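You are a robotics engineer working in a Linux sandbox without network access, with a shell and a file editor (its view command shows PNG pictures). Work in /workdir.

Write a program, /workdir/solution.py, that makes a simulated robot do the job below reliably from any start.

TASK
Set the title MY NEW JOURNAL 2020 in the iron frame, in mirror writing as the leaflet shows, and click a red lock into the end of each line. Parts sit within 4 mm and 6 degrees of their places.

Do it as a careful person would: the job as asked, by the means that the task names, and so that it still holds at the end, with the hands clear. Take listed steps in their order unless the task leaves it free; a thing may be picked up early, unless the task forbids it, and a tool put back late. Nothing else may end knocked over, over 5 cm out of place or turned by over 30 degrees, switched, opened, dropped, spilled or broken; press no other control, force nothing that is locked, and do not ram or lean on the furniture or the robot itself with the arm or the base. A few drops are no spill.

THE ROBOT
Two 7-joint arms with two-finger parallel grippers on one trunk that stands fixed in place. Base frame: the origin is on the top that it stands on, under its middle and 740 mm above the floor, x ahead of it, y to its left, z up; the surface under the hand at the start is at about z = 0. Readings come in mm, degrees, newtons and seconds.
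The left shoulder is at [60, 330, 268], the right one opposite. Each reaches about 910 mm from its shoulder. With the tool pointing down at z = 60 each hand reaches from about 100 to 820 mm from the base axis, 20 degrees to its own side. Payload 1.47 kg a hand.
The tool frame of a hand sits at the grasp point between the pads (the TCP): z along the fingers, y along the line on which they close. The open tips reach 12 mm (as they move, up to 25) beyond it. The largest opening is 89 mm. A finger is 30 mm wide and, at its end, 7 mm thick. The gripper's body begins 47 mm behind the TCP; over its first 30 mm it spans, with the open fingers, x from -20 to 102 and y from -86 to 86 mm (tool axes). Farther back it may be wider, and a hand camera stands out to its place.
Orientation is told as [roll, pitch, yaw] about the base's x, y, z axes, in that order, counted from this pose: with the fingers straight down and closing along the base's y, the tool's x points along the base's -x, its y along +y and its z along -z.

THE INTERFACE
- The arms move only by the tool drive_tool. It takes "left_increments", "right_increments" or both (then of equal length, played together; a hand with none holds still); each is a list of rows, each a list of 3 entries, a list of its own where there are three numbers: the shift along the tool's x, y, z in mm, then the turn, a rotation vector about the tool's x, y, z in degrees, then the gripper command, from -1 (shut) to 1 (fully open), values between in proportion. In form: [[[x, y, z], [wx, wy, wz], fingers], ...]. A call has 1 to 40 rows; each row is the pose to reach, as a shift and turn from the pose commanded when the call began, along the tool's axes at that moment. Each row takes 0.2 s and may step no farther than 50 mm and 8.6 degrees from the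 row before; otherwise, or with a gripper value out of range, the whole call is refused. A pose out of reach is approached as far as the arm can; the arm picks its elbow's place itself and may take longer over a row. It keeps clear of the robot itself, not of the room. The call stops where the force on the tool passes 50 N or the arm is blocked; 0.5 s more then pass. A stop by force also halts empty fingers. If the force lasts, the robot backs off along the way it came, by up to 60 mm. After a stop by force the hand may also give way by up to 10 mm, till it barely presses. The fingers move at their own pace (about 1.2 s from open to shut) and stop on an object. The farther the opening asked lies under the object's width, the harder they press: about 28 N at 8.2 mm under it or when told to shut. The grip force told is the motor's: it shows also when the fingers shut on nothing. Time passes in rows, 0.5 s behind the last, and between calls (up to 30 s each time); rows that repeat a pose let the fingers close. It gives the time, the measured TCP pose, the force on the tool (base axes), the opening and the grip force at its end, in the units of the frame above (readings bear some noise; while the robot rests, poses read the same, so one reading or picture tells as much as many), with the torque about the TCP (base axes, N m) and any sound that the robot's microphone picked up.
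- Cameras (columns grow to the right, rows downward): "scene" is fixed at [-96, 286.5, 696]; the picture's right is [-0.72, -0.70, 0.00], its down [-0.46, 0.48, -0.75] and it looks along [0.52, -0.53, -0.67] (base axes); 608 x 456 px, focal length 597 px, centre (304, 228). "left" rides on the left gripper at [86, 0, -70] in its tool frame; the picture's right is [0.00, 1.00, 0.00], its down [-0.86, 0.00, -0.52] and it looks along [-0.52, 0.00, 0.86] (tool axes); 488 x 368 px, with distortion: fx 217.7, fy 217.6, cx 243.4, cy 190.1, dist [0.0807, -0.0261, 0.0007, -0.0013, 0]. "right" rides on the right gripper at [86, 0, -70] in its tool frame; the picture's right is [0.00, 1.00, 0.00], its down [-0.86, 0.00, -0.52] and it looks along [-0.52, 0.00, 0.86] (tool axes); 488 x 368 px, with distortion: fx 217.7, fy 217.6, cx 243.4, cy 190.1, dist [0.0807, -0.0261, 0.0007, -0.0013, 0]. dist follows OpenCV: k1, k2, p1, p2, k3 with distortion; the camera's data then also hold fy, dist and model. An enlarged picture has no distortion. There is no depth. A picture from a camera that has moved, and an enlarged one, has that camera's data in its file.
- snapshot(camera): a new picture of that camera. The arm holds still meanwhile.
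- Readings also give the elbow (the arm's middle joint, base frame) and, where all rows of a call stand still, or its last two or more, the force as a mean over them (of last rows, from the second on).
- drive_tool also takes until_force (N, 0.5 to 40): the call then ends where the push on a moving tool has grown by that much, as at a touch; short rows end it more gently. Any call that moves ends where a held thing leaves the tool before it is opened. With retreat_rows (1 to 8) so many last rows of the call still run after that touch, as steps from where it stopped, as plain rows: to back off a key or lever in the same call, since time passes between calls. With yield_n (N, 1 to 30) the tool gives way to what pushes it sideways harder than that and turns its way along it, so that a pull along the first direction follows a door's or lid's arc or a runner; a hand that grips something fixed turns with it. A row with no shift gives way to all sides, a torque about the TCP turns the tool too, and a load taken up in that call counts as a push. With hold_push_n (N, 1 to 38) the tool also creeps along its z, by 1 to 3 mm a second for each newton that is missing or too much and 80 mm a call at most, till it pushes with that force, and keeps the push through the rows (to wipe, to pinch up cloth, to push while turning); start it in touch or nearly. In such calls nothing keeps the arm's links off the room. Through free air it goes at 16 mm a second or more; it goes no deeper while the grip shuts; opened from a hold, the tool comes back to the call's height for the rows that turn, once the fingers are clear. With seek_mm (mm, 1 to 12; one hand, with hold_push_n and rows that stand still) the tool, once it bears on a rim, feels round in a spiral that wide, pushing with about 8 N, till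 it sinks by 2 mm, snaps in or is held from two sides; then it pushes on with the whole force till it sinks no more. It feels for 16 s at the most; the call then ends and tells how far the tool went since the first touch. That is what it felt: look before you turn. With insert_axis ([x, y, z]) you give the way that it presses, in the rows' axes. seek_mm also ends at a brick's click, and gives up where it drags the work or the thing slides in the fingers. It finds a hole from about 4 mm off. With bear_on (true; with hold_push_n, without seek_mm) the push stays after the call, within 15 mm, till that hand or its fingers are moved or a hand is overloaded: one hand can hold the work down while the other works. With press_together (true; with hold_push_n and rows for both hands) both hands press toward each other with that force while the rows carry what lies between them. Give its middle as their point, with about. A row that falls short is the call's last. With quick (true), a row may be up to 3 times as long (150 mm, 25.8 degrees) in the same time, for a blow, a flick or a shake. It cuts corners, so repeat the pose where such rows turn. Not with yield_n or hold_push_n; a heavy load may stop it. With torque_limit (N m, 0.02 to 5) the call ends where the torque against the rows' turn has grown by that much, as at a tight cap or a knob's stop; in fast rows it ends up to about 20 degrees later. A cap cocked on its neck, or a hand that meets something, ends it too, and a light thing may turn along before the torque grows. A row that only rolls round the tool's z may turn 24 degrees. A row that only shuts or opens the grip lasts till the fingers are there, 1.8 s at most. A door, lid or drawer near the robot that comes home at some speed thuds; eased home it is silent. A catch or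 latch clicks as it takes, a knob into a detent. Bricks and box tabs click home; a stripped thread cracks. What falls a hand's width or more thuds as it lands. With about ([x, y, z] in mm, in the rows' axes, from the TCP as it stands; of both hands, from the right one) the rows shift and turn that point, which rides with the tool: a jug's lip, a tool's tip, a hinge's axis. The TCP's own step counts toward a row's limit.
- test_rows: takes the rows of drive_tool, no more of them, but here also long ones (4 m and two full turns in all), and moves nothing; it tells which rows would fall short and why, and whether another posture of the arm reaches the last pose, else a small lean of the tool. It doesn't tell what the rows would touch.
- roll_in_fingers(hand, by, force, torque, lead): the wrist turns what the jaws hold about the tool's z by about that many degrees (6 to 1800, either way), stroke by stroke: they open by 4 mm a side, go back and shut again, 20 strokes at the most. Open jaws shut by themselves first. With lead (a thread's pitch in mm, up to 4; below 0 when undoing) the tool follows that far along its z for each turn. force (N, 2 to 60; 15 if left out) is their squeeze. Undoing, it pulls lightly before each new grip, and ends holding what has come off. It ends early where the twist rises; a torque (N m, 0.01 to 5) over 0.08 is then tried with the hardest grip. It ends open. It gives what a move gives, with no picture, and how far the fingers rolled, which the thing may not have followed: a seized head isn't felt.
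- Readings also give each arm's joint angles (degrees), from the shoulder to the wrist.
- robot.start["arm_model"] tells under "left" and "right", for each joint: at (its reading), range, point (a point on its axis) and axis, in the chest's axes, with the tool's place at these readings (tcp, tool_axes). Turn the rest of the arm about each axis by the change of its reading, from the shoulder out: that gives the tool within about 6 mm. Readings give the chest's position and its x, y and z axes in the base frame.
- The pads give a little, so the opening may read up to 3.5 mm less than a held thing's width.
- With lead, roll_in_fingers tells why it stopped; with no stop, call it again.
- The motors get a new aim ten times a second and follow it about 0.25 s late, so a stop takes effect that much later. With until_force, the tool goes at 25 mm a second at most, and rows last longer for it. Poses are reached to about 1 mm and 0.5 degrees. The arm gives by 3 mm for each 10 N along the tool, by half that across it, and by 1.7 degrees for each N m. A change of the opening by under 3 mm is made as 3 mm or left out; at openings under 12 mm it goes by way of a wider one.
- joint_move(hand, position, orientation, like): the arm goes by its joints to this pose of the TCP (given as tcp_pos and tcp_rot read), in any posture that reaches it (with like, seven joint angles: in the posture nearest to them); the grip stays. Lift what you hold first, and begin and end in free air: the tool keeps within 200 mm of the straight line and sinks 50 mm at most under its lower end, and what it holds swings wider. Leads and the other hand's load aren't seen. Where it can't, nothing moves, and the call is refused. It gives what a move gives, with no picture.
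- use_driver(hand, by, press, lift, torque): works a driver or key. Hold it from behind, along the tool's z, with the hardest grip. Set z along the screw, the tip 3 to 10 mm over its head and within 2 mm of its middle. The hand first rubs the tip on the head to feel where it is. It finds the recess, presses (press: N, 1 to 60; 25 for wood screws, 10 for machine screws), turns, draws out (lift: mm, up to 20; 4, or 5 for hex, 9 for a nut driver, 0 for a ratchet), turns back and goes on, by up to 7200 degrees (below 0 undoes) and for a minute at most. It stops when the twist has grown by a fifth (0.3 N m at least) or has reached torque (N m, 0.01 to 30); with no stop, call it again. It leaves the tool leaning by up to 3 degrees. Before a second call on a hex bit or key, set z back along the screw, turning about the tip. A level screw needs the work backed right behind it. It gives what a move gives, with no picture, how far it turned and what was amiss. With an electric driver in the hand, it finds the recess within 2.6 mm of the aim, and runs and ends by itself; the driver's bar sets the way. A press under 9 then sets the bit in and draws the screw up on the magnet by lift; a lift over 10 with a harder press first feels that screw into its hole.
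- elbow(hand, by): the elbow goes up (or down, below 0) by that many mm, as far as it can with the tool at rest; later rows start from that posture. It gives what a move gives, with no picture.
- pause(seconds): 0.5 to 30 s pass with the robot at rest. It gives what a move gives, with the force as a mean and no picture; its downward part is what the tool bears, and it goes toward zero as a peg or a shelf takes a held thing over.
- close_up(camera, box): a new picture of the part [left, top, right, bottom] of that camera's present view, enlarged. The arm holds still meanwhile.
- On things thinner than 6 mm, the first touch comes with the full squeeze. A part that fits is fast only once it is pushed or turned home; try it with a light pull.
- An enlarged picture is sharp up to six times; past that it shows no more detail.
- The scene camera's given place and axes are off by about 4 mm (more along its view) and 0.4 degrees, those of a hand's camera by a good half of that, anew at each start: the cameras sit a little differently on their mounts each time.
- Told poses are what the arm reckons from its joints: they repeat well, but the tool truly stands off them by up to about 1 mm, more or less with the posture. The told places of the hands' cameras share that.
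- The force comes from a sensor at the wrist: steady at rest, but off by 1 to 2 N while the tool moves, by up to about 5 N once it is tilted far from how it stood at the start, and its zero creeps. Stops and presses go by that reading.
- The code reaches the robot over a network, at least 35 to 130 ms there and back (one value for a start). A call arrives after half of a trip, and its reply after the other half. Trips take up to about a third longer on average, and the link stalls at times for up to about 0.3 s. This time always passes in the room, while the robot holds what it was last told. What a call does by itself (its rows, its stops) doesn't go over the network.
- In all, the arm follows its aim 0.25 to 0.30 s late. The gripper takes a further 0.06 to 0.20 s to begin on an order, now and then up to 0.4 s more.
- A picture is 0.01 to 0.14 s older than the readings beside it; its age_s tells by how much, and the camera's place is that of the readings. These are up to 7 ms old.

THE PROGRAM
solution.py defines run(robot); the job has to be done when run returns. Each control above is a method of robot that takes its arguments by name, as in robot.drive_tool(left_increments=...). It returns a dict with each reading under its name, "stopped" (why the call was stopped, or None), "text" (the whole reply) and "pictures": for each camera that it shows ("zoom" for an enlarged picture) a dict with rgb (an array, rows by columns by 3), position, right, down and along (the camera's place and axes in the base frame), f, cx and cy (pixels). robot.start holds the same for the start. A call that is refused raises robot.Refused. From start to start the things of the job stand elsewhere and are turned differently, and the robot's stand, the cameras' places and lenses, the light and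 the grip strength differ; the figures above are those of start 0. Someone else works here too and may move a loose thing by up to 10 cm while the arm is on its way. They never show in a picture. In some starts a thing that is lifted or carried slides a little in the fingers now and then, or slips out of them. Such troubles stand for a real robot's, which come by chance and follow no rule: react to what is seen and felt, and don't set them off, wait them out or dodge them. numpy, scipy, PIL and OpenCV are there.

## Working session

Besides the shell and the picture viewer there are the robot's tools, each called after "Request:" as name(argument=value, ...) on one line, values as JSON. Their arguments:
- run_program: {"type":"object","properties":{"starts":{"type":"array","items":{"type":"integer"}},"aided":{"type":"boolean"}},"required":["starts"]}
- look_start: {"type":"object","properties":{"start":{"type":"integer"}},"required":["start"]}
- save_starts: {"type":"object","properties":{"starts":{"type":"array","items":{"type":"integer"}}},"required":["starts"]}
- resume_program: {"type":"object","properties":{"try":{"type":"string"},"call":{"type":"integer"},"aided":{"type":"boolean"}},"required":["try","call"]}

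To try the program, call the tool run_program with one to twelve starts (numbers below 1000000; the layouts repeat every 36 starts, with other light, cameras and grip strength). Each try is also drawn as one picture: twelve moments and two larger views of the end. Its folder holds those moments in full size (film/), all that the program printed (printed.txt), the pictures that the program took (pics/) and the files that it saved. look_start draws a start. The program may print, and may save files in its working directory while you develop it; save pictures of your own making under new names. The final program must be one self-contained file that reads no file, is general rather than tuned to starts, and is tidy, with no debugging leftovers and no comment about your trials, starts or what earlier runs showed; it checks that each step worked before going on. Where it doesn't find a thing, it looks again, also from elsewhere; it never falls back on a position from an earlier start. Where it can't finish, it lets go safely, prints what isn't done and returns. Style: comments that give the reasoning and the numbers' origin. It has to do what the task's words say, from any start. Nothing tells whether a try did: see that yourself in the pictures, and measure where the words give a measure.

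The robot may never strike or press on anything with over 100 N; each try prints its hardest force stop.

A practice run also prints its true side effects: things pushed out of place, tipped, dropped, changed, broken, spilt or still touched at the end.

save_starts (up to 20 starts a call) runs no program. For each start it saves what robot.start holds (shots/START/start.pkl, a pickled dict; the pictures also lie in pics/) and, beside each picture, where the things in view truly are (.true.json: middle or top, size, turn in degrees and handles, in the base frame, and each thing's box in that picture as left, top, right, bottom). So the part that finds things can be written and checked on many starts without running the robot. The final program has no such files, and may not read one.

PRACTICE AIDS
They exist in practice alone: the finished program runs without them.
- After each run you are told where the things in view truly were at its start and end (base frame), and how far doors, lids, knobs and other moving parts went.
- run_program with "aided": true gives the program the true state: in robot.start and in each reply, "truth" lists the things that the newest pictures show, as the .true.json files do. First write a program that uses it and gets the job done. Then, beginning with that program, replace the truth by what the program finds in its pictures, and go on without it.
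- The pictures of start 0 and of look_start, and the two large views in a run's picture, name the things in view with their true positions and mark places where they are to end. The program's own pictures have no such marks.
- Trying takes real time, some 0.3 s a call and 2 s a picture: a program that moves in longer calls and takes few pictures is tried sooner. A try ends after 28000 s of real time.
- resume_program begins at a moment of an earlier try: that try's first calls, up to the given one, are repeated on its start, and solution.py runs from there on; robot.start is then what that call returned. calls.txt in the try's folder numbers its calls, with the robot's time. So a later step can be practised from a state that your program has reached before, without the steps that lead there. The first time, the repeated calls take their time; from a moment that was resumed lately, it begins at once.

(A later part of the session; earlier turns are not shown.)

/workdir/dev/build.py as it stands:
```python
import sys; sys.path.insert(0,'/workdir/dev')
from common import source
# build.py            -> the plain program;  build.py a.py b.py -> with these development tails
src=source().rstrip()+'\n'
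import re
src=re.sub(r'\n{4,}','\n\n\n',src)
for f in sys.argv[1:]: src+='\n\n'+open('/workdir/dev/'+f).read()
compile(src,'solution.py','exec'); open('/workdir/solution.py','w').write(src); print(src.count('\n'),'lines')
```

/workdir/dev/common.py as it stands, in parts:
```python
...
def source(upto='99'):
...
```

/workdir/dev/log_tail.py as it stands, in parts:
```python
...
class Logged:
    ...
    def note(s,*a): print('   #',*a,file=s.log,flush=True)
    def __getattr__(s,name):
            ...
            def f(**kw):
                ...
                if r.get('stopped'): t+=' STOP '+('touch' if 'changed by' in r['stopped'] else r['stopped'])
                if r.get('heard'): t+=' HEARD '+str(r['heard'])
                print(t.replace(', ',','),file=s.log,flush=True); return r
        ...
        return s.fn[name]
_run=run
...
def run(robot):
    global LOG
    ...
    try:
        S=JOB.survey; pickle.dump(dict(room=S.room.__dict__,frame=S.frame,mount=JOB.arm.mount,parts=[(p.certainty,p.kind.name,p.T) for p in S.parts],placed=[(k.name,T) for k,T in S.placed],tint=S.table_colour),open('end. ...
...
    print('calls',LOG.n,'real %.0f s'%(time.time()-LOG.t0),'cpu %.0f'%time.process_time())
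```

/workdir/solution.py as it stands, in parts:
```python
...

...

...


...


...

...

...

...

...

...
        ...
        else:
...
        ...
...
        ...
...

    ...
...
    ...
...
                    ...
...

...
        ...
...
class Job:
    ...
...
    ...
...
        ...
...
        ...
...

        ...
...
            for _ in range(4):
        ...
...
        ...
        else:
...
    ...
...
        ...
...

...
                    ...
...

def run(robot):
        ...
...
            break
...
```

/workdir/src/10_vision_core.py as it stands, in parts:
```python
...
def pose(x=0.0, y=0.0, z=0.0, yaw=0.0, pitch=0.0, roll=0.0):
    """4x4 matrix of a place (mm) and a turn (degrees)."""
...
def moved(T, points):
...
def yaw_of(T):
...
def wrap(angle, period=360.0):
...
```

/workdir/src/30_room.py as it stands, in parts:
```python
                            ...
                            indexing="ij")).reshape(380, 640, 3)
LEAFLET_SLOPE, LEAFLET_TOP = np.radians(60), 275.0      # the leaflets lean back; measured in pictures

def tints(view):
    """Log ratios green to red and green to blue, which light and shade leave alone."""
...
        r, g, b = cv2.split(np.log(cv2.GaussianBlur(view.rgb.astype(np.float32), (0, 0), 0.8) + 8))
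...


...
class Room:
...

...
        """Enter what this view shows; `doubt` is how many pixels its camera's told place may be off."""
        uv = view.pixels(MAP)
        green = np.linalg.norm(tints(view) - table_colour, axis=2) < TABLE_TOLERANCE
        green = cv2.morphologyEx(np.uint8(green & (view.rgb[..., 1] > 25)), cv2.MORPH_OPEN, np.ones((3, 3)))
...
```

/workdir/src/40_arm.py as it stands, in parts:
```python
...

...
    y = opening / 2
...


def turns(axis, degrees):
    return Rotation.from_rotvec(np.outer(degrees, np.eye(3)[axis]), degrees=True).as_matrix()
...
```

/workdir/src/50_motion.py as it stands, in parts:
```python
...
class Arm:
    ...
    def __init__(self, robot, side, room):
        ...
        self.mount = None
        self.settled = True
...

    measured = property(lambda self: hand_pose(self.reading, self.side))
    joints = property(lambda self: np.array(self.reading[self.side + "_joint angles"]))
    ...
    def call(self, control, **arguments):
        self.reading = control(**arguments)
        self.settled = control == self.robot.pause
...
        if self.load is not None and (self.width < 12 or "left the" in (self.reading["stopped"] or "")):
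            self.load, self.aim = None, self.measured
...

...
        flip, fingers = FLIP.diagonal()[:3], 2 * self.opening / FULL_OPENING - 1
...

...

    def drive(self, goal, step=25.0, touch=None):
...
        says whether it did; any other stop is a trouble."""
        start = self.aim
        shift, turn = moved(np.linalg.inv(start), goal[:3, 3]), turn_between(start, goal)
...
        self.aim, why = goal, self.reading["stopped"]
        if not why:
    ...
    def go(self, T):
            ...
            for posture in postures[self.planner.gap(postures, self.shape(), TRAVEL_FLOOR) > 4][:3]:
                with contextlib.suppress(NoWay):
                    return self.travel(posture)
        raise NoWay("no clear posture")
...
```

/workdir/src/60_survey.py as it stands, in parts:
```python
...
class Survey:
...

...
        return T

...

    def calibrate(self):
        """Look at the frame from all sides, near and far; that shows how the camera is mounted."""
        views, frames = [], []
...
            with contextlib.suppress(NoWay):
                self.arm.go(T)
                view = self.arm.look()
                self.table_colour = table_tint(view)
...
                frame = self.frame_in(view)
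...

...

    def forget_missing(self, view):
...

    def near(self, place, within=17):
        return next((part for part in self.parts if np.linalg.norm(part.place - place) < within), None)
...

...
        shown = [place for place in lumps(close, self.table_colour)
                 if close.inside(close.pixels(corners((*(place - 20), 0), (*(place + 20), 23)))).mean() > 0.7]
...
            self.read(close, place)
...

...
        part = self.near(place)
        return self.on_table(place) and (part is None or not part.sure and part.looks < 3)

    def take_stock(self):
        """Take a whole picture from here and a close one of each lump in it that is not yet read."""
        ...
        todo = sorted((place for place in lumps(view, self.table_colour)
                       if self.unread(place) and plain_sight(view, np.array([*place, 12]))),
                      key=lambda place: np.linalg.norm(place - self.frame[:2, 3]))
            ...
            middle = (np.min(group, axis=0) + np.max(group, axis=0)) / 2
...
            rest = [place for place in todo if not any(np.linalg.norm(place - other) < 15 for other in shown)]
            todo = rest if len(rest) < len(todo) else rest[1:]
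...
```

View /workdir/v/a.png

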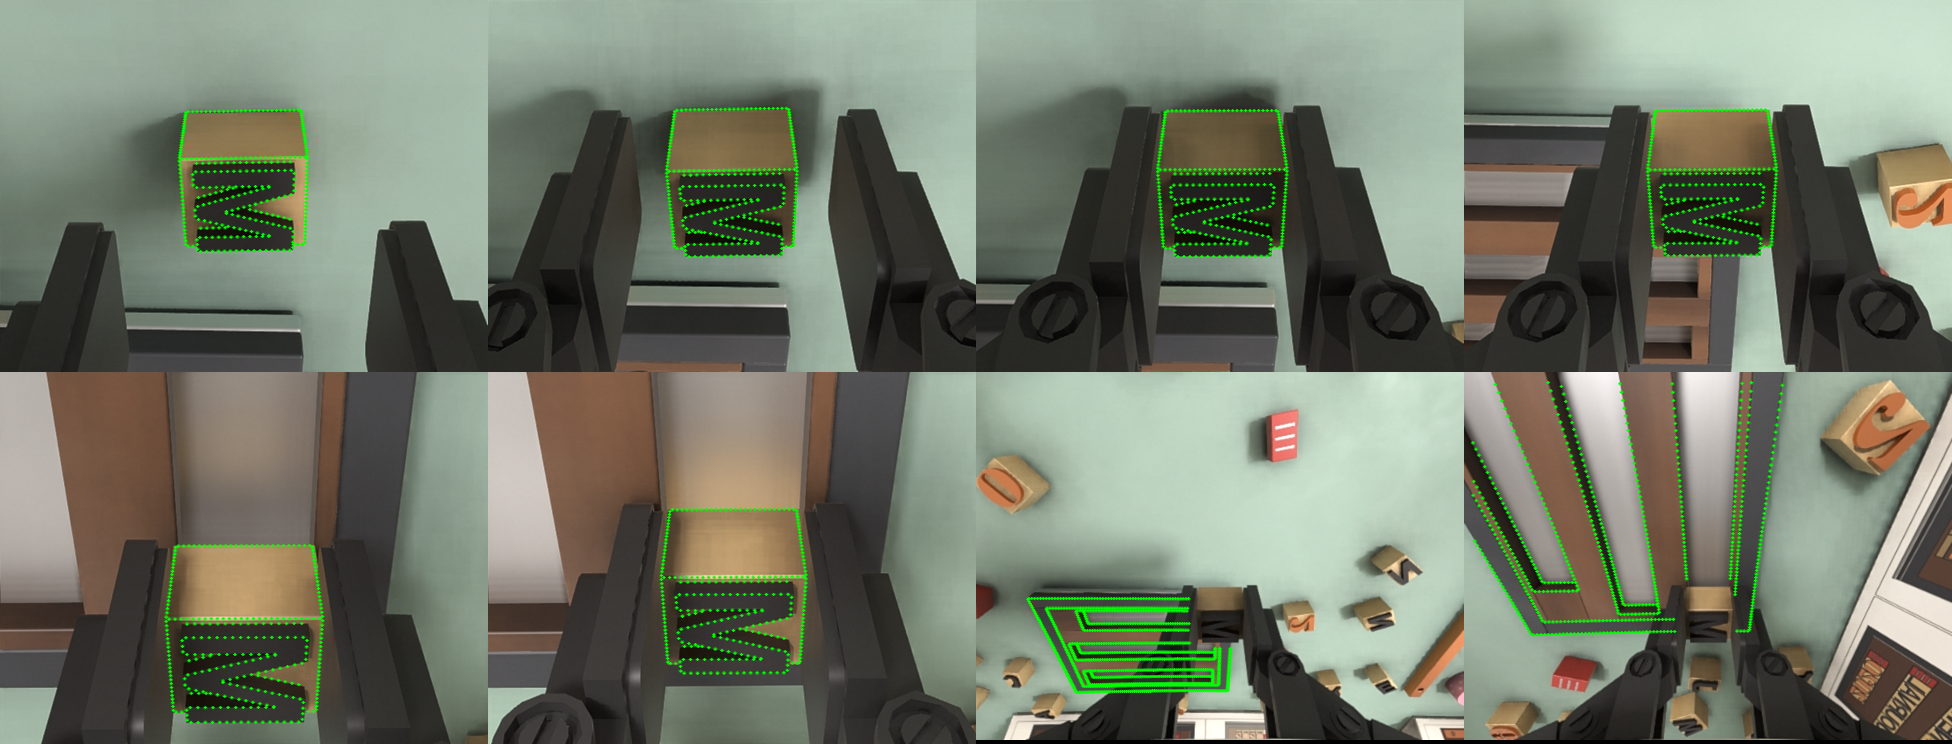

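```bash
cd /workdir; python3 - <<'E'
s=open('src/60_survey.py').read()
old=s[s.index("        for turn, height in ((0, 230)"):s.index("            with contextlib.suppress(NoWay):\n                self.arm.go(T)")]
s=s.replace(old,'''        for turn, aside, height in ((0, 120, 230), (90, 0, 110), (180, 120, 230), (-90, 0, 110),
                                    (0, 0, 120), (180, 0, 120), (45, 0, 180)):
            T = self.frame @ pose(yaw=turn) @ pose(86 - 0.36 * (height + 70), aside, height)    # 20 degrees off plumb
''')
s=s.replace('''    def take_stock(self):''','''    def read_all(self, close):
        """Read the lumps in a close view that are new or unread; gives the places of all it shows."""
        self.forget_missing(close)
        shown = [place for place in lumps(close, self.table_colour)
                 if close.inside(close.pixels(corners((*(place - 20), 0), (*(place + 20), 23)))).mean() > 0.7]
        for place in filter(self.unread, shown):
            self.read(close, place)
        return shown

    def unread(self, place):
        part = self.near(place)
        return self.on_table(place) and (part is None or not part.sure and part.looks < 3)

    def take_stock(self):''')
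s=s.replace('''
        def unread(place):
            part = self.near(place)
            return self.on_table(place) and (part is None or not part.sure and part.looks < 3)

        todo''','''        todo''')
s=s.replace("if unread(place) and plain_sight","if self.unread(place) and plain_sight")
old=s[s.index("            close = self.arm.look([*middle, 12], 62)"):s.index("            rest = [place")]
s=s.replace(old,"            shown = self.read_all(self.arm.look([*middle, 12], 62))\n")
open('src/60_survey.py','w').write(s)
s=open('src/50_motion.py').read()
s=s.replace('''        self.settled = True

    measured''','''        self.settled = True
        self.snaps = 0          # how many the microphone has heard

    measured''')
s=s.replace('''        self.settled = control == self.robot.pause
''','''        self.settled = control == self.robot.pause
        self.snaps += "snap" in str(self.reading.get("heard"))
''')
open('src/50_motion.py','w').write(s)
E
cat > src/70_hands.py <<'E'
# ---------------------------------------------------------------- taking parts up and putting them down

CARRY = 44.0            # height of a carried part's foot: over everything loose, yet a short fall
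# With the TCP this high over a part's foot, the tips stay 1.7 mm above the frame's wood when the
# part stands in its channel, and still hold 9 mm of it.
GRIP_HEIGHT = 36.5

# The hand's pose in the part's axes, the size between the fingers, and whether the part can go
# into the frame as it is held.
Grip = collections.namedtuple("Grip", "hand size direct")


def direct_grips(kind):
    """From above by the head and foot sides, the fingers 2 mm short of the side that is to meet
    the neighbour; the camera may be on either side."""
    return [Grip(pose(kind.width / 2 - FINGER_HALF - 2, 0, GRIP_HEIGHT, yaw), DEPTH, True) for yaw in (0, 180)]


def fetching_grips(kind, lean):
    """By either pair of sides, with the hand leaning, for parts that stand close to something."""
    tips = 5 + FINGER_HALF * np.sin(np.radians(lean))
    return [Grip(pose(yaw=yaw) @ pose(slide, 0, tips, pitch=pitch) @ pose(z=TIP), kind.width if yaw % 180 else DEPTH, False)
            for yaw in (0, 90, 180, 270) for pitch in {lean, -lean} for slide in ((0,) if lean else (0, -9, 9))]


class Handler:
    """Takes parts off the table and puts them back on it."""

    def __init__(self, arm, survey):
        self.arm, self.survey = arm, survey
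        self.kind = self.grip = None        # of the part in the fingers

    def finger_room(self, T, opening, but=None):
        """How far the gripper at T keeps off the frame and the loose parts."""
        balls = gripper_spheres(round(opening))
        balls = np.c_[moved(T, balls[:, :3]), balls[:, 3]][None]
        boxes = [part.box() for part in self.survey.parts if part is not but and np.linalg.norm(part.place - T[:2, 3]) < 200]
        boxes.append((self.survey.frame, (*FRAME_OUTER, WOOD_TOP)))
        boxes += [Part(1, kind, self.survey.frame @ place).box() for kind, place in self.survey.placed]
        return box_gap(balls, boxes)[0]

    def way_down(self, T, opening, margin):
        """The best posture, CARRY above T, from which the hand can sink straight to T with this
        margin: (cost, posture), or None."""
        planner, hand = self.arm.planner, gripper_spheres(round(opening))
        above = planner.postures(pose(z=CARRY) @ T, self.arm.joints)
        below = postures_for(T)
        if not len(above) or not len(below):
            return None
        below = below[np.linalg.norm(above[:, None] - below, axis=2).argmin(axis=1)]
        clear = np.minimum(planner.gap(above, hand, 0), planner.gap(below, hand, 0)) > margin
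        clear &= np.abs(above - below).max(axis=1) < 30
        cost = strain(above) + strain(below) + np.linalg.norm(above - self.arm.joints, axis=1) / 10
        return (cost[clear].min(), above[clear][cost[clear].argmin()]) if clear.any() else None

    def approaches(self, part, usable):
        """Ways to take the part, the best first: (part's pose, grip, opening, posture above it).
        Direct grips come before those that need a second grip, and roomy ones before tight ones."""
        kind = part.kind
        turned = [part.T @ pose(yaw=yaw) for yaw in range(0, 360, kind.period)]
        groups = [list(itertools.product(turned, filter(usable, direct_grips(kind))))]
        groups += [[(part.T, grip) for grip in fetching_grips(kind, lean)] for lean in (0, 12, 24, 34)]
        for arm_margin, finger_margin in ((10, 2.0), (2, 0.0), (-2, -3.0)):
            for group in groups:
                ways = []
                for T, grip in group:
                    opening = next((grip.size + play for play in (13, 8)
                                    if self.finger_room(T @ grip.hand, grip.size + play, part) > finger_margin), None)
                    way = opening and self.way_down(T @ grip.hand, opening, arm_margin)
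                    if way:
                        ways.append((way[0], T, grip, opening, way[1]))
                yield from (way[1:] for way in sorted(ways, key=lambda way: way[0]))

    def pick(self, part, usable):
        """Go to the part, look at it again and lift it."""
        arm, survey, kind = self.arm, self.survey, part.kind
        for T, grip, opening, posture in itertools.islice(self.approaches(part, usable), 12):
            arm.fingers(opening)
            with contextlib.suppress(NoWay):
                arm.travel(posture)
                if arm.can_drive(T @ grip.hand):
                    break
        else:
            raise Trouble("found no way to reach it")
        # It, or a neighbour, may have been moved while the arm was on its way.
        view = arm.look([*part.place, 12], 50)
        survey.room.add(view, 3, survey.table_colour)
        survey.parts.remove(part)
        part = survey.read(view, part.place) if not survey.bare(view, part.place) else None
        survey.read_all(view)
        if part is None or not part.sure or part.kind is not kind:
            raise Trouble("it is no longer where it was seen")
        turn = wrap(yaw_of(part.T) - yaw_of(T), kind.period)
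        if np.linalg.norm(part.place - T[:2, 3]) > 7 or abs(turn) > 8:
            raise Trouble("it has been moved")
        T = pose(*part.place, 0, yaw_of(T) + turn)
        arm.drive(pose(z=CARRY - 12) @ T @ grip.hand)
        if arm.drive(T @ grip.hand, step=2, touch=5):
            raise Trouble("the fingers met something on their way down")
        arm.fingers(0)
        if abs(arm.width - grip.size) > 2.5:
            raise Trouble(f"the fingers closed to {arm.width:.0f} mm, not on it")
        survey.parts.remove(part)
        self.kind, self.grip = kind, grip
        arm.load = np.c_[moved(np.linalg.inv(grip.hand), kind.corners), np.zeros(8)]
        arm.shift([0, 0, CARRY], step=15)

    def let_go(self, play):
        self.arm.load = None
        self.arm.fingers(self.grip.size + play)
        self.kind = self.grip = None

    def free_places(self):
        """Places on bare table, in easy reach and away from other things, the handiest first."""
        survey, places = self.survey, SEARCH_GRID[:, :2]
        bare = distance_transform_edt(survey.room.table, sampling=CELL)[cell_of(*places.T)]
        outside = np.abs(moved(np.linalg.inv(survey.frame), SEARCH_GRID)[:, :2]) - FRAME_OUTER
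        room = np.min([np.linalg.norm(places - part.place, axis=1) - 18 for part in survey.parts]
                      + [outside.max(axis=1), bare + 15, survey.room.gap(SEARCH_GRID) - 40], axis=0)
        reach = np.linalg.norm(places - SHOULDER[:2], axis=1)
        detour = sum(np.linalg.norm(places - T[:2, 3], axis=1) for T in (survey.frame, self.arm.aim))
        merit = np.minimum(room, 50) - detour / 25 - np.maximum(np.abs(reach - 400) - 130, 0) / 3
        order = np.argsort(-merit)
        return places[order[room[order] > 30]]

    def put_down(self, usable):
        """Stand the held part on free table, turned so that it can be taken by a direct grip."""
        arm, kind, grip = self.arm, self.kind, self.grip
        now = yaw_of(arm.aim @ np.linalg.inv(grip.hand))
        for place, turn in itertools.product(self.free_places()[:60:2], (0, 45, -45, 90, -90, 135, -135, 180)):
            T = pose(*place, 0, now + turn)
            if not any(self.finger_room(T @ then.hand, then.size + 13) > 4 and self.way_down(T @ then.hand, then.size + 13, 14)
                       for then in filter(usable, direct_grips(kind))):
                continue
            way = self.finger_room(T @ grip.hand, grip.size + 10) > 3 and self.way_down(T @ grip.hand, grip.size + 10, 12)
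            if way:
                with contextlib.suppress(NoWay):
                    arm.travel(way[1])
                    if not arm.can_drive(T @ grip.hand):
                        continue
                    # The part may hang a little lower than it was taken; much more means a thing below.
                    if not arm.drive(pose(z=3) @ T @ grip.hand, step=2, touch=4):
                        arm.drive(pose(z=-2) @ T @ grip.hand, step=0.8, touch=3)
                    if (arm.aim @ np.linalg.inv(grip.hand))[2, 3] > 11:
                        arm.drive(pose(z=CARRY) @ T @ grip.hand)
                        continue
                    self.let_go(10)
                    self.survey.parts.append(Part(0.99, kind, T))
                    return arm.shift([0, 0, CARRY])
        raise Trouble("found no free place to put it down")

    def held_pose(self):
        """Where the held part is, from a close picture. It can only slide and turn along the pads,
        so other guesses are tried in that plane unless it is plainly where it was taken."""
        arm, kind = self.arm, self.kind
        expected = arm.measured @ np.linalg.inv(self.grip.hand)
        view = arm.look(moved(expected, [0, 0, 10]), 30)
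        expected = view.hand @ np.linalg.inv(self.grip.hand)
        best = (0.0, None)
        for x, z, pitch in sorted(itertools.product((0, -2.5, 2.5, -5, 5), (0, -2.5, 2.5, -5, -7.5), (0, -8, 8)),
                                  key=lambda guess: np.linalg.norm(np.divide(guess, (1, 1, 3)))):
            guess = expected @ pose(x, 0, z + 15, pitch=pitch) @ pose(z=-15)
            T, support = fit_part(view, kind, guess, (3, 1, 3, 0.4, 4, 0.2), (3, 2.2, 1.6, 1.1, 0.7, 0.5))
            best = max(best, (support, T), key=lambda fit: fit[0])
            if support > 0.66:
                break
        if best[0] < 0.5:
            raise Trouble("it does not show in the fingers as it should")
        return best[1]
E
cat > src/80_job.py <<'E'
# ---------------------------------------------------------------- the job

def slots():
    """Each part's kind and pose in the frame, in the leaflet's order: the lines one by one, packed
    from the right, and then the locks, each in the middle of the space left at a line's end."""
    letters, locks = [], []
    for names, y, half in LINES:
        edge = half
        for kind in map(KINDS.get, names):
            letters.append((kind, pose(edge - kind.width / 2, y, FLOOR)))
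            edge -= kind.width
        locks.append((KINDS[LOCK], pose((edge - half) / 2, y, FLOOR)))
    return letters + locks


class Job:
    def __init__(self, robot):
        self.robot, self.room = robot, Room()
        self.start_views = {name: View(picture) for name, picture in robot.start["pictures"].items()}
        for name, view in self.start_views.items():
            self.room.add(view, 6 if name == "scene" else 2, table_tint(view))
        self.arm = Arm(robot, "right", self.room)
        self.survey = Survey(self.arm, self.room)
        self.handler = Handler(self.arm, self.survey)

    def prepare(self):
        """Fold the left arm away over its own base, then find the frame and the parts."""
        left, survey = Arm(self.robot, "left", self.room), self.survey
        left.planner.note_other_arm(self.arm.joints)
        left.go(pose(340, 330, 400, 180))
        self.arm.planner.note_other_arm(left.joints)
        survey.frame = max((search_frame(view, table_tint(view)) for view in self.start_views.values()),
                           key=lambda found: found[0])[1]
        survey.calibrate()
        survey.search(survey.frame[:2, 3], 420, lambda: not survey.lacking(ALL_PARTS), 8)

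    def find(self, kind, around):
        """The nearest known part of this kind; if there is none, look for it, first `around` here."""
        survey = self.survey

        def found():
            return [part for part in survey.parts if part.sure and part.kind is kind]

        if not (survey.search(around, 140, found, 3) or survey.search(survey.frame[:2, 3], 500, found, 10)):
            raise Trouble("it is nowhere to be seen")
        return min(found(), key=lambda part: np.linalg.norm(part.place - survey.frame[:2, 3]))

    def insert(self, slot):
        """Lower the held part into its channel, a little left of its place, and slide it home."""
        arm, survey, handler = self.arm, self.survey, self.handler
        kind, (x, y, _) = handler.kind, slot[:3, 3]
        arm.go(survey.frame @ pose(x - 5, y, CARRY) @ handler.grip.hand)
        # The part and the frame are measured from the same spot, so the camera's errors cancel.
        part = handler.held_pose()
        seen = np.linalg.inv(survey.find_frame(arm.look(), [moved(part, kind.corners)])) @ part
        pitch = -np.degrees(np.arcsin(seen[2, 0]))
        hold = np.linalg.inv(survey.frame @ pose(*seen[:3, 3], yaw_of(seen), pitch * (abs(pitch) > 3))) @ arm.measured
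        LOG.note("seen", (seen[:3, 3] - [x - 5, y, CARRY]).round(2), round(yaw_of(seen), 2), round(pitch, 1), "aim-meas", (arm.aim - arm.measured)[:3, 3].round(2))

        def to(*place, **how):
            return arm.drive(survey.frame @ pose(*place) @ hold, **how)

        def where():
            return (np.linalg.inv(survey.frame) @ arm.aim @ np.linalg.inv(hold))[:3, 3]

        def slide(limit):
            """Push to the right until the part goes no farther."""
            for _ in range(4):
                before = where()[0]
                if not to(limit + 3, *where()[1:], step=0.6, touch=3) or where()[0] > min(limit - 0.7, before + 99) or where()[0] < before + 0.4:
                    break
            LOG.note("slid", round(where()[0] - limit, 2))

        if np.linalg.norm(seen[:2, 3] - [x - 5, y]) > 3 or abs(pitch) > 3:
            to(x - 5, y, seen[2, 3])
        if to(x - 5, y, WOOD_TOP + 2.5, step=2.5, touch=5) and where()[2] > WOOD_TOP + 5:
            raise Trouble("it met something above the channel")
        entry = x - 5
        if kind.name == LOCK:
            # The lock has under 3 mm of play along the line: feel for the last letter, then step back.
            slide(x + 1.4)
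            entry = where()[0] - 1.2
        # The channel is 1 mm wider than the part; where it catches on the rim, try beside.
        for dx, dy in ((0, 0), (0, 0.6), (0, -0.6), (0, 1.2), (0, -1.2), (0.7, 0), (0.7, 0.7), (0.7, -0.7), (0, 1.9), (0, -1.9)):
            if dx or dy or kind.name == LOCK:
                to(entry + dx, y + dy, min(where()[2] + 0.8, WOOD_TOP + 2.5))
            to(entry + dx, y + dy, FLOOR - 3, step=0.7, touch=3)
            LOG.note("down", dx, dy, round(where()[2], 1))
            if where()[2] < WOOD_TOP - 4:
                break
        else:
            raise Trouble("it would not enter the channel")
        if kind.name != LOCK:
            arm.shift([0, 0, 1])
            slide(x)
        handler.let_go(6)
        arm.shift([0, 0, CARRY - FLOOR])

    def click(self, slot):
        """Press a lock home with the shut fingertips, kept off the taller letter beside it."""
        arm = self.arm
        arm.fingers(0)
        lock = self.survey.frame @ slot
        target = pose(*moved(lock, [-10, 0, KINDS[LOCK].height + TIP]), yaw_of(arm.aim))
        arm.drive(pose(z=6) @ target, touch=5)
        arm.drive(pose(z=-4) @ target, step=0.7, touch=3)
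        arm.settle()
        rest, snaps = arm.force, arm.snaps
        # The arm gives 1 mm for 2.4 N, and slews sideways as it does; locks take up to 35 N.
        for _ in range(14):
            push = arm.force - rest
            if arm.snaps > snaps or push[2] > 41:
                break
            arm.shift([*(0.1 * push[:2]), -np.clip((43 - push[2]) / 3, 0.7, 2.5)], step=0.9)
        LOG.note("pressed", (arm.force - rest).round(1), arm.snaps - snaps)
        arm.drive(pose(z=CARRY - 10) @ target)
        if arm.snaps == snaps:
            raise Trouble("the lock did not click")

    def set_part(self, kind, slot):
        arm, survey, handler = self.arm, self.survey, self.handler

        def usable(grip):
            return handler.way_down(survey.frame @ slot @ grip.hand, DEPTH + 6, 5) is not None

        around = survey.frame[:2, 3]
        for _ in range(8):
            try:
                part = self.find(kind, around)
                around = part.place
                handler.pick(part, usable)
                if not handler.grip.direct:
                    handler.put_down(usable)
                    continue
                self.insert(slot)
                seat = survey.seated(kind, slot)
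                survey.placed.append((kind, slot))
                if kind.name == LOCK:
                    self.click(seat)
                return
            except Trouble as trouble:
                LOG.note("TROUBLE", kind.name, trouble); print("TROUBLE", kind.name, LOG.n, str(trouble)[:90])
                if len(survey.placed) and survey.placed[-1][1] is slot:
                    return
                if isinstance(trouble, Slipped):
                    around = arm.measured[:2, 3]
                    handler.kind = handler.grip = None
                elif arm.load is None:
                    arm.fingers(max(arm.opening, arm.width + 8))
                lowest = np.min(moved(arm.aim, arm.shape()[:, :3])[:, 2] - arm.shape()[:, 3])
                if lowest < CARRY - 2:
                    arm.shift([0, 0, CARRY - lowest])
                if arm.load is not None:
                    handler.put_down(usable)
        raise Trouble("too many tries")


def run(robot):
    global JOB
    job = JOB = Job(robot)
    job.prepare()
    for kind, slot in slots():
        LOG.note("PART", kind.name)
        try:
            job.set_part(kind, slot)
        except Trouble as trouble:
            print("Not done from", kind.name, "on:", trouble)
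            break
    job.arm.go(job.survey.frame @ pose(20, 0, 170))
    job.arm.look(job.survey.frame[:3, 3], 95)
E
python3 - <<'E'
s=open('/workdir/src/60_survey.py').read()
s=s.replace("self.room.add(view, 2)\n                self.table_colour = table_tint(view)","self.table_colour = table_tint(view)\n                self.room.add(view, 2, self.table_colour)")
s=s.replace("self.room.add(view, 1)\n        self.table_colour = table_tint(view)","self.table_colour = table_tint(view)\n        self.room.add(view, 1, self.table_colour)")
old=s[s.index("    def forget_missing"):s.index("    def near(")]
s=s.replace(old,'''    def bare(self, view, place):
        """Whether the view shows bare table where a part at this place would be."""
        uv = view.pixels(corners((*(place - 3), 8), (*(place + 3), 14)))
        off = np.linalg.norm(lookup(tints(view), uv[None]) - self.table_colour, axis=2)
        return view.inside(uv).all() and np.mean(off < TABLE_TOLERANCE) > 0.7

    def forget_missing(self, view):
        self.parts = [part for part in self.parts if not self.bare(view, part.place)]

''')
s=s.replace('''    def calibrate(self):''','''    def find_frame(self, view, solids):
        """The frame's pose in a near view, also if it has been moved; the level pose is kept."""
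        solids = solids + gripper_solids(view.hand, self.arm.width)
        T, support = fit_frame(view, self.frame, solids + self.solids(), tilt=0.5)
        LOG.note("frame", round(support, 2), (np.linalg.inv(self.frame) @ T)[:3, 3].round(2))
        if support < 0.55:
            raise Trouble("the frame is not where it was")
        if np.linalg.norm(T[:2, 3] - self.frame[:2, 3]) > 3 or abs(wrap(yaw_of(T) - yaw_of(self.frame))) > 1.5:
            self.frame = pose(*T[:2, 3], 0, yaw_of(T))
        return T

    def seated(self, kind, slot):
        """The pose in the frame of a part that has just been set."""
        expected = self.frame @ slot
        view = self.arm.look(moved(expected, [0, 0, 15]), 35)
        fits = [fit_part(view, kind, expected @ pose(x), (2, 1.5, 0.5, 2, 1, 1)) for x in (0, -2, 2)]
        T, support = max(fits, key=lambda fit: fit[1] * kind.likeness(view, fit[0]))
        LOG.note("seated", round(support, 2), round(kind.likeness(view, T), 2), (np.linalg.inv(expected) @ T)[:3, 3].round(1))
        return np.linalg.inv(self.frame) @ T

    def calibrate(self):''')
open('/workdir/src/60_survey.py','w').write(s)
s=open('/workdir/src/30_room.py').read()
s=s.replace("def add(self, view, doubt):","def add(self, view, doubt, table_colour):").replace("tints(view) - table_tint(view), axis=2","tints(view) - table_colour, axis=2")
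s=s.replace('''    r, g, b = cv2.split(np.log(cv2.GaussianBlur(view.rgb.astype(np.float32), (0, 0), 0.8) + 8))
    return np.dstack([g - r, g - b])
''','''    if "tints" not in view.blurred:
        r, g, b = cv2.split(np.log(cv2.GaussianBlur(view.rgb.astype(np.float32), (0, 0), 0.8) + 8))
        view.blurred["tints"] = np.dstack([g - r, g - b])
    return view.blurred["tints"]
''')
open('/workdir/src/30_room.py','w').write(s)
s=open('/workdir/src/40_arm.py').read()
s=s.replace('''def turns(axis''','''def gripper_solids(hand, opening):
    """Corners of the fingers and their linkages as they stand in the hand camera's picture."""
    y = opening / 2
    return [moved(hand, corners(*box) * [1, side, 1]) for side in (-1, 1) for box in (
        ((-16, y, -26.5), (16, y + 8.5, -14)), ((-16, y, -16), (16, y + 15, 14)), ((-18, y, 6), (18, y + 27, 48)),
        ((-18, y, 25), (18, y + 52, 66)))]


def turns(axis''')
open('/workdir/src/40_arm.py','w').write(s)
s=open('/workdir/src/50_motion.py').read()
old=s[s.index("    def drive(self, goal"):s.index("        self.aim, why = goal")]
s=s.replace(old,'''    def rows(self, goal, step):
        """The straight way to the goal as the robot takes it, in rows of `step` mm."""
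        shift, turn = moved(np.linalg.inv(self.aim), goal[:3, 3]), turn_between(self.aim, goal)
        count = int(np.clip(np.ceil(max(np.linalg.norm(shift) / step, np.linalg.norm(turn) / 5)), 1, 40))
        flip, fingers = FLIP.diagonal()[:3], 2 * self.opening / FULL_OPENING - 1
        return {self.side + "_increments": [[(shift * flip * k).tolist(), (turn * flip * k).tolist(), fingers]
                                            for k in np.arange(1, count + 1) / count]}

    def can_drive(self, goal):
        reply = self.robot.test_rows(**self.rows(goal, 15))["text"]
        LOG.note(reply[:200])
        return "short" not in reply or "no row" in reply.lower() or "none" in reply.lower()

    def drive(self, goal, step=25.0, touch=None):
        """Go straight to the goal. With `touch` (N) the move ends at such a push, and the answer
        says whether it did; any other stop is a trouble."""
        start = self.aim
        shift, turn = moved(np.linalg.inv(start), goal[:3, 3]), turn_between(start, goal)
        self.call(self.robot.drive_tool, **self.rows(goal, step), **({"until_force": touch} if touch else {}))
''')
open('/workdir/src/50_motion.py','w').write(s)
s=open('/workdir/dev/log_tail.py').read()
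s=s.replace("    print('calls'","""    try:
        S=JOB.survey; pickle.dump(dict(room=S.room.__dict__,frame=S.frame,mount=JOB.arm.mount,parts=[(p.certainty,p.kind.name,p.T) for p in S.parts],placed=[(k.name,T) for k,T in S.placed],tint=S.table_colour),open('end.pkl','wb'))
    except Exception: pass
    print('calls'""")
s=s.replace("_run=run\n","""_run=run
_prepare=Job.prepare
def prepare(self):
    _prepare(self); S=self.survey
    LOG.note('mount',np.round(self.arm.mount,2),'frame',S.frame[:2,3].round(1),round(yaw_of(S.frame),2),'lacking',S.lacking(ALL_PARTS))
    pickle.dump(dict(room=S.room.__dict__,frame=S.frame,mount=self.arm.mount,parts=[(p.certainty,p.kind.name,p.T) for p in S.parts],tint=S.table_colour),open('state.pkl','wb'))
Job.prepare=prepare
""")
open('/workdir/dev/log_tail.py','w').write(s)
E
grep -rh "test_rows\|fall short\|would" runs/0*/printed.txt | cut -c1-260 | sort | uniq | head -5
python3 dev/build.py log_tail.py
cat > dev/t_grips.py <<'E'
import sys; sys.path.insert(0,'/workdir/dev')
from common import *
exec(source('80'))
np.set_printoptions(suppress=True,precision=0,linewidth=170)
class R: pass
def load(run,f='state.pkl'):
    s=int(run.split('start')[1].strip('/')); st=pickle.load(open(run+'/'+f,'rb')); r=R(); r.start=pickle.load(open(f'/workdir/shots/{s%18}/start.pkl','rb'))
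    J=Job(r); J.room.__dict__.update(st['room']); J.survey.frame=st['frame']; J.survey.parts=[Part(c,KINDS[n],T) for c,n,T in st['parts']]
    J.arm.planner.note_other_arm(np.array([0,-36,0,120,0,96,0.])); return J
if __name__=='__main__':
  for run in sys.argv[1:]:
    J=load(run); H=J.handler; S=J.survey; out=[]; t0=time.time()
    for kind,slot in slots():
        def usable(grip): return H.way_down(S.frame@slot@grip.hand,DEPTH+6,5) is not None
        home=H.way_down(S.frame@slot@direct_grips(kind)[0].hand,32,5) or H.way_down(S.frame@slot@direct_grips(kind)[1].hand,32,5); J.arm.reading['right_joint angles']=home[1]
        c=[p for p in S.parts if p.sure and p.kind is kind]
        if not c: out.append(kind.name+':missing'); continue
        p=min(c,key=lambda p:np.linalg.norm(p.place-S.frame[:2,3])); t=time.time()
        w=next(H.approaches(p,usable),None)
        if w is None: out.append(kind.name+':NONE%s'%p.place)
        else:
            T,g,op,q=w; r=J.arm.planner.route(home[1],q,gripper_spheres(round(op))); lean=np.degrees(np.arccos(g.hand[2,2]))
            out.append('%s:%s%s s%.0f g%.0f f%.0f r%s'%(kind.name,'D' if g.direct else 'F%.0f'%lean,'' if op-g.size>10 else 'n',strain(q),J.arm.planner.gap(q,gripper_spheres(round(op)),0)[0],H.finger_room(T@g.hand,op,p),r and len(r))+(' %.0fs'%(time.time()-t) if time.time()-t>2 else ''))
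        S.parts.remove(p); S.placed.append((kind,slot))
    print(run,'%.0fs'%(time.time()-t0),' | '.join(out))
E
python3 dev/t_grips.py runs/014_start{0,4,9,13}
```

```text
120 -50 90 [-50.  nan   0.  nan   0.  nan  90.] (row 3: the arm would meet the robot's body; short by 23.0 mm and 12.0 degrees; no clear posture reaches the last pose from here)
140 -50 90 [-50. -71.   0. 196.   0.  54.  90.] (row 3: the arm would meet the robot's body; short by 16.0 mm and 9.0 degrees; no clear posture reaches the last pose from here; it does with the tool turned by [11.0, 10.0, 0.0] degrees about the base axes)
[156, -434, 30] -90 {'stopped': None, 'text': "right hand would fall short: row 1 (row 1: the arm would meet the robot's body; short by 157.0 mm and 44.0 degrees; another posture of the arm reaches the last pose)", 'right hand would fall short': "row 1 (row 1:
[156, -434, 30] 0 {'stopped': None, 'text': "right hand would fall short: row 1 (row 1: the arm would meet the robot's body; short by 114.0 mm and 0.0 degrees; another posture of the arm reaches the last pose)", 'right hand would fall short': "row 1 (row 1: th
[156, -434, 30] 90 {'stopped': None, 'text': 'right hand would fall short: row 1 (row 1: joint 2, 4 at its end (1 is at the shoulder); short by 58.0 mm and 16.0 degrees; another posture of the arm reaches the last pose)', 'right hand would fall short': 'row 1 
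1520 lines
runs/014_start0 5s M:D s3 g37 f13 r1 | Y:D s0 g66 f7 r1 | *:D s31 g17 f8 r1 | N:Dn s0 g92 f3 r1 | E:D s3 g44 f30 r1 | W:F12 s79 g40 f26 r2 | J:D s30 g60 f15 r1 | O:D s43 g55 f6 r1 | U:D s101 g24 f28 r2 | R:D s0 g69 f13 r1 | N:D s135 g37 f74 r3 | A:D s0 g53 f24 r1 | L:F0 s0 g11 f70 r1 | 2:D s0 g139 f58 r1 | 0:D s0 g44 f13 r1 | 2:F24 s49 g24 f30 r1 | 0:D s3 g26 f41 r1 | #:D s0 g29 f84 r1 | #:D s0 g50 f24 r1 | #:F34 s30 g12 f123 r1
runs/014_start4 3s M:D s91 g46 f38 r3 | Y:F24 s17 g15 f37 r2 | *:D s98 g42 f11 r2 | N:D s0 g109 f27 r1 | E:D s0 g125 f3 r1 | W:D s0 g83 f9 r1 | J:D s0 g99 f27 r1 | O:F0 s95 g17 f27 r2 | U:D s0 g53 f40 r1 | R:D s0 g86 f48 r1 | N:D s0 g80 f53 r1 | A:D s0 g39 f38 r1 | L:D s0 g74 f3 r1 | 2:D s0 g37 f9 r1 | 0:D s95 g64 f64 r2 | 2:D s0 g90 f28 r1 | 0:D s0 g62 f50 r1 | #:D s0 g114 f19 r1 | #:D s0 g98 f22 r1 | #:D s95 g21 f102 r2
runs/014_start9 6s M:F0 s0 g64 f7 r1 | Y:D s0 g82 f48 r1 | *:D s73 g10 f36 r1 | N:D s0 g98 f23 r1 | E:D s0 g18 f40 r1 | W:F24 s64 g31 f19 r2 | J:D s152 g24 f28 r3 | O:D s21 g12 f63 r1 | U:D s0 g20 f33 r1 | R:D s0 g94 f21 r1 | N:D s0 g79 f23 r1 | A:F12 s69 g11 f38 r4 | L:D s21 g19 f32 r1 | 2:F12 s46 g17 f101 r4 | 0:D s0 g14 f47 r3 | 2:F12 s6 g11 f44 r1 | 0:D s97 g10 f57 r2 | #:D s98 g20 f54 r2 | #:D s0 g94 f32 r1 | #:D s0 g98 f53 r1
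runs/014_start13 4s M:D s0 g97 f21 r1 | Y:F12 s52 g17 f14 r1 | *:D s98 g18 f61 r4 | N:D s0 g98 f15 r1 | E:D s0 g98 f15 r1 | W:D s21 g55 f16 r1 | J:D s143 g17 f13 r2 | O:D s0 g75 f27 r1 | U:D s101 g15 f17 r2 | R:F12 s9 g39 f41 r1 | N:D s0 g35 f48 r1 | A:D s147 g25 f3 r3 | L:D s0 g20 f23 r1 | 2:D s18 g29 f11 r1 | 0:D s45 g15 f20 r2 | 2:D s77 g37 f58 r1 | 0:D s63 g16 f131 r2 | #:D s98 g30 f76 r3 | #:D s0 g99 f69 r1 | #:D s0 g82 f53 r1
```

```bash
cd /workdir; python3 - <<'E'
s=open('/workdir/src/50_motion.py').read()
old=s[s.index('        reply = self.robot.test_rows'):s.index('    def drive(self, goal')]
s=s.replace(old,'''        return "would fall short" not in self.robot.test_rows(**self.rows(goal, 15))["text"]

''')
open('/workdir/src/50_motion.py','w').write(s)
s=open('/workdir/dev/log_tail.py').read()
s=s.replace("                if r.get('heard')","                if name=='test_rows': t+=' '+r['text'][:170]\n                if r.get('heard')")
open('/workdir/dev/log_tail.py','w').write(s)
E
python3 dev/build.py log_tail.py
```

```text
1519 lines
```

Request:
run_program(starts=[4,0])

```text
start 4: the program ran to its end; ended at 814 s after 582 calls; force stops 0; side effects: none; picture: runs/015_start4/film.png
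truly, at the start (base frame, mm): iron type frame middle [375.0, -370.0, 9.0], turned -90.0 degrees; letter m block middle [250.0, -290.0, 12.0], turned 2.0 degrees; letter y block middle [541.0, -693.0, 12.0], turned 106.0 degrees; star block middle [146.0, -470.0, 12.0], turned -14.0 degrees; letter n block middle [318.0, -131.0, 12.0], turned -150.0 degrees; letter e block middle [424.0, -85.0, 12.0], turned -45.0 degrees; letter w block middle [403.0, -587.0, 12.0], turned 116.0 degrees; letter j block middle [418.0, -524.0, 12.0], turned -99.0 degrees; letter o block middle [104.0, -208.0, 12.0], turned 153.0 degrees; letter u block middle [473.0, -607.0, 12.0], turned -31.0 degrees; letter r block middle [439.0, -143.0, 12.0], turned -74.0 degrees; letter n block middle [260.0, -134.0, 12.0], turned 145.0 degrees; letter a block middle [493.0, -515.0, 12.0], turned -176.0 degrees; letter l block middle [284.0, -603.0, 12.0], turned -77.0 degrees; figure two block middle [494.0, -345.0, 12.0], turned 56.0 degrees; figure nought block middle [199.0, -438.0, 12.0], turned -53.0 degrees
truly, at the end (base frame, mm): iron type frame middle [375.0, -370.0, 9.0], turned -90.0 degrees; letter m block middle [422.0, -434.0, 20.0], turned -90.0 degrees; letter y block middle [422.0, -412.0, 20.0], turned -90.0 degrees; star block middle [422.0, -391.0, 20.0], turned 90.0 degrees; letter n block middle [422.0, -371.0, 20.0], turned -90.0 degrees; letter e block middle [422.0, -351.0, 20.0], turned -90.0 degrees; letter w block middle [422.0, -327.0, 20.0], turned -90.0 degrees; letter j block middle [375.0, -440.0, 20.0], turned -90.0 degrees; letter o block middle [375.0, -421.0, 20.0], turned -90.0 degrees; letter u block middle [375.0, -400.0, 20.0], turned -90.0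 degrees; letter r block middle [375.0, -380.0, 20.0], turned -90.0 degrees; letter n block middle [375.0, -359.0, 20.0], turned -90.0 degrees; letter a block middle [375.0, -338.0, 20.0], turned -90.0 degrees; letter l block middle [375.0, -318.0, 20.0], turned -90.0 degrees; figure two block middle [328.0, -416.0, 20.0], turned -90.0 degrees; figure nought block middle [199.0, -438.0, 12.0], turned -53.0 degrees
TROUBLE 0 428 it is no longer where it was seen
TROUBLE 0 493 it is no longer where it was seen
TROUBLE 0 505 it is no longer where it was seen
TROUBLE 0 517 it is no longer where it was seen
TROUBLE 0 529 it is no longer where it was seen
TROUBLE 0 541 it is no longer where it was seen
TROUBLE 0 553 it is no longer where it was seen
TROUBLE 0 565 it is no longer where it was seen
TROUBLE 0 577 it is no longer where it was seen
Not done from 0 on: too many tries
calls 582 real 618 s cpu 43

start 0: the program ran to its end; ended at 354 s after 261 calls; force stops 0; side effects: none; picture: runs/015_start0/film.png
truly, at the start (base frame, mm): iron type frame middle [370.0, -136.0, 9.0], turned -89.0 degrees; letter m block middle [233.0, -123.0, 12.0], turned 155.0 degrees; letter y block middle [454.0, -335.0, 12.0], turned -43.0 degrees; star block middle [252.0, -187.0, 12.0], turned 63.0 degrees; letter n block middle [432.0, -10.0, 12.0], turned 82.0 degrees; letter e block middle [487.0, -113.0, 12.0], turned -172.0 degrees; letter w block middle [233.0, -454.0, 12.0], turned -172.0 degrees; letter j block middle [310.0, -323.0, 12.0], turned -62.0 degrees; letter o block middle [284.0, -371.0, 12.0], turned -17.0 degrees; letter u block middle [194.0, -202.0, 12.0], turned 126.0 degrees; letter r block middle [402.0, -286.0, 12.0], turned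 -151.0 degrees; letter n block middle [193.0, -278.0, 12.0], turned 79.0 degrees; letter a block middle [379.0, -386.0, 12.0], turned -43.0 degrees; letter l block middle [418.0, -438.0, 12.0], turned 129.0 degrees; figure two block middle [156.0, -434.0, 12.0], turned 95.0 degrees; figure nought block middle [312.0, -422.0, 12.0], turned -72.0 degrees
truly, at the end (base frame, mm): iron type frame middle [370.0, -136.0, 9.0], turned -89.0 degrees; letter m block middle [418.0, -200.0, 20.0], turned -89.0 degrees; letter y block middle [418.0, -178.0, 20.0], turned -89.0 degrees; star block middle [418.0, -157.0, 20.0], turned 91.0 degrees; letter n block middle [395.0, 20.0, 12.0], turned -89.0 degrees; letter e block middle [487.0, -113.0, 12.0], turned -172.0 degrees; letter w block middle [233.0, -454.0, 12.0], turned -172.0 degrees; letter j block middle [310.0, -323.0, 12.0], turned -62.0 degrees; letter o block middle [284.0, -371.0, 12.0], turned -17.0 degrees; letter u block middle [194.0, -202.0, 12.0], turned 126.0 degrees; letter r block middle [402.0, -286.0, 12.0], turned -151.0 degrees; letter n block middle [193.0, -278.0, 12.0], turned 79.0 degrees; letter a block middle [379.0, -386.0, 12.0], turned -43.0 degrees; letter l block middle [418.0, -438.0, 12.0], turned 129.0 degrees; figure two block middle [156.0, -434.0, 12.0], turned 95.0 degrees; figure nought block middle [312.0, -422.0, 12.0], turned -72.0 degrees
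TROUBLE N 119 the frame is not where it was
TROUBLE N 138 the frame is not where it was
TROUBLE N 157 the frame is not where it was
TROUBLE N 176 the frame is not where it was
TROUBLE N 195 the frame is not where it was
TROUBLE N 214 the frame is not where it was
TROUBLE N 233 the frame is not where it was
TROUBLE N 252 the frame is not where it was
Not done from N on: too many tries
calls 261 real 234 s cpu 20
```

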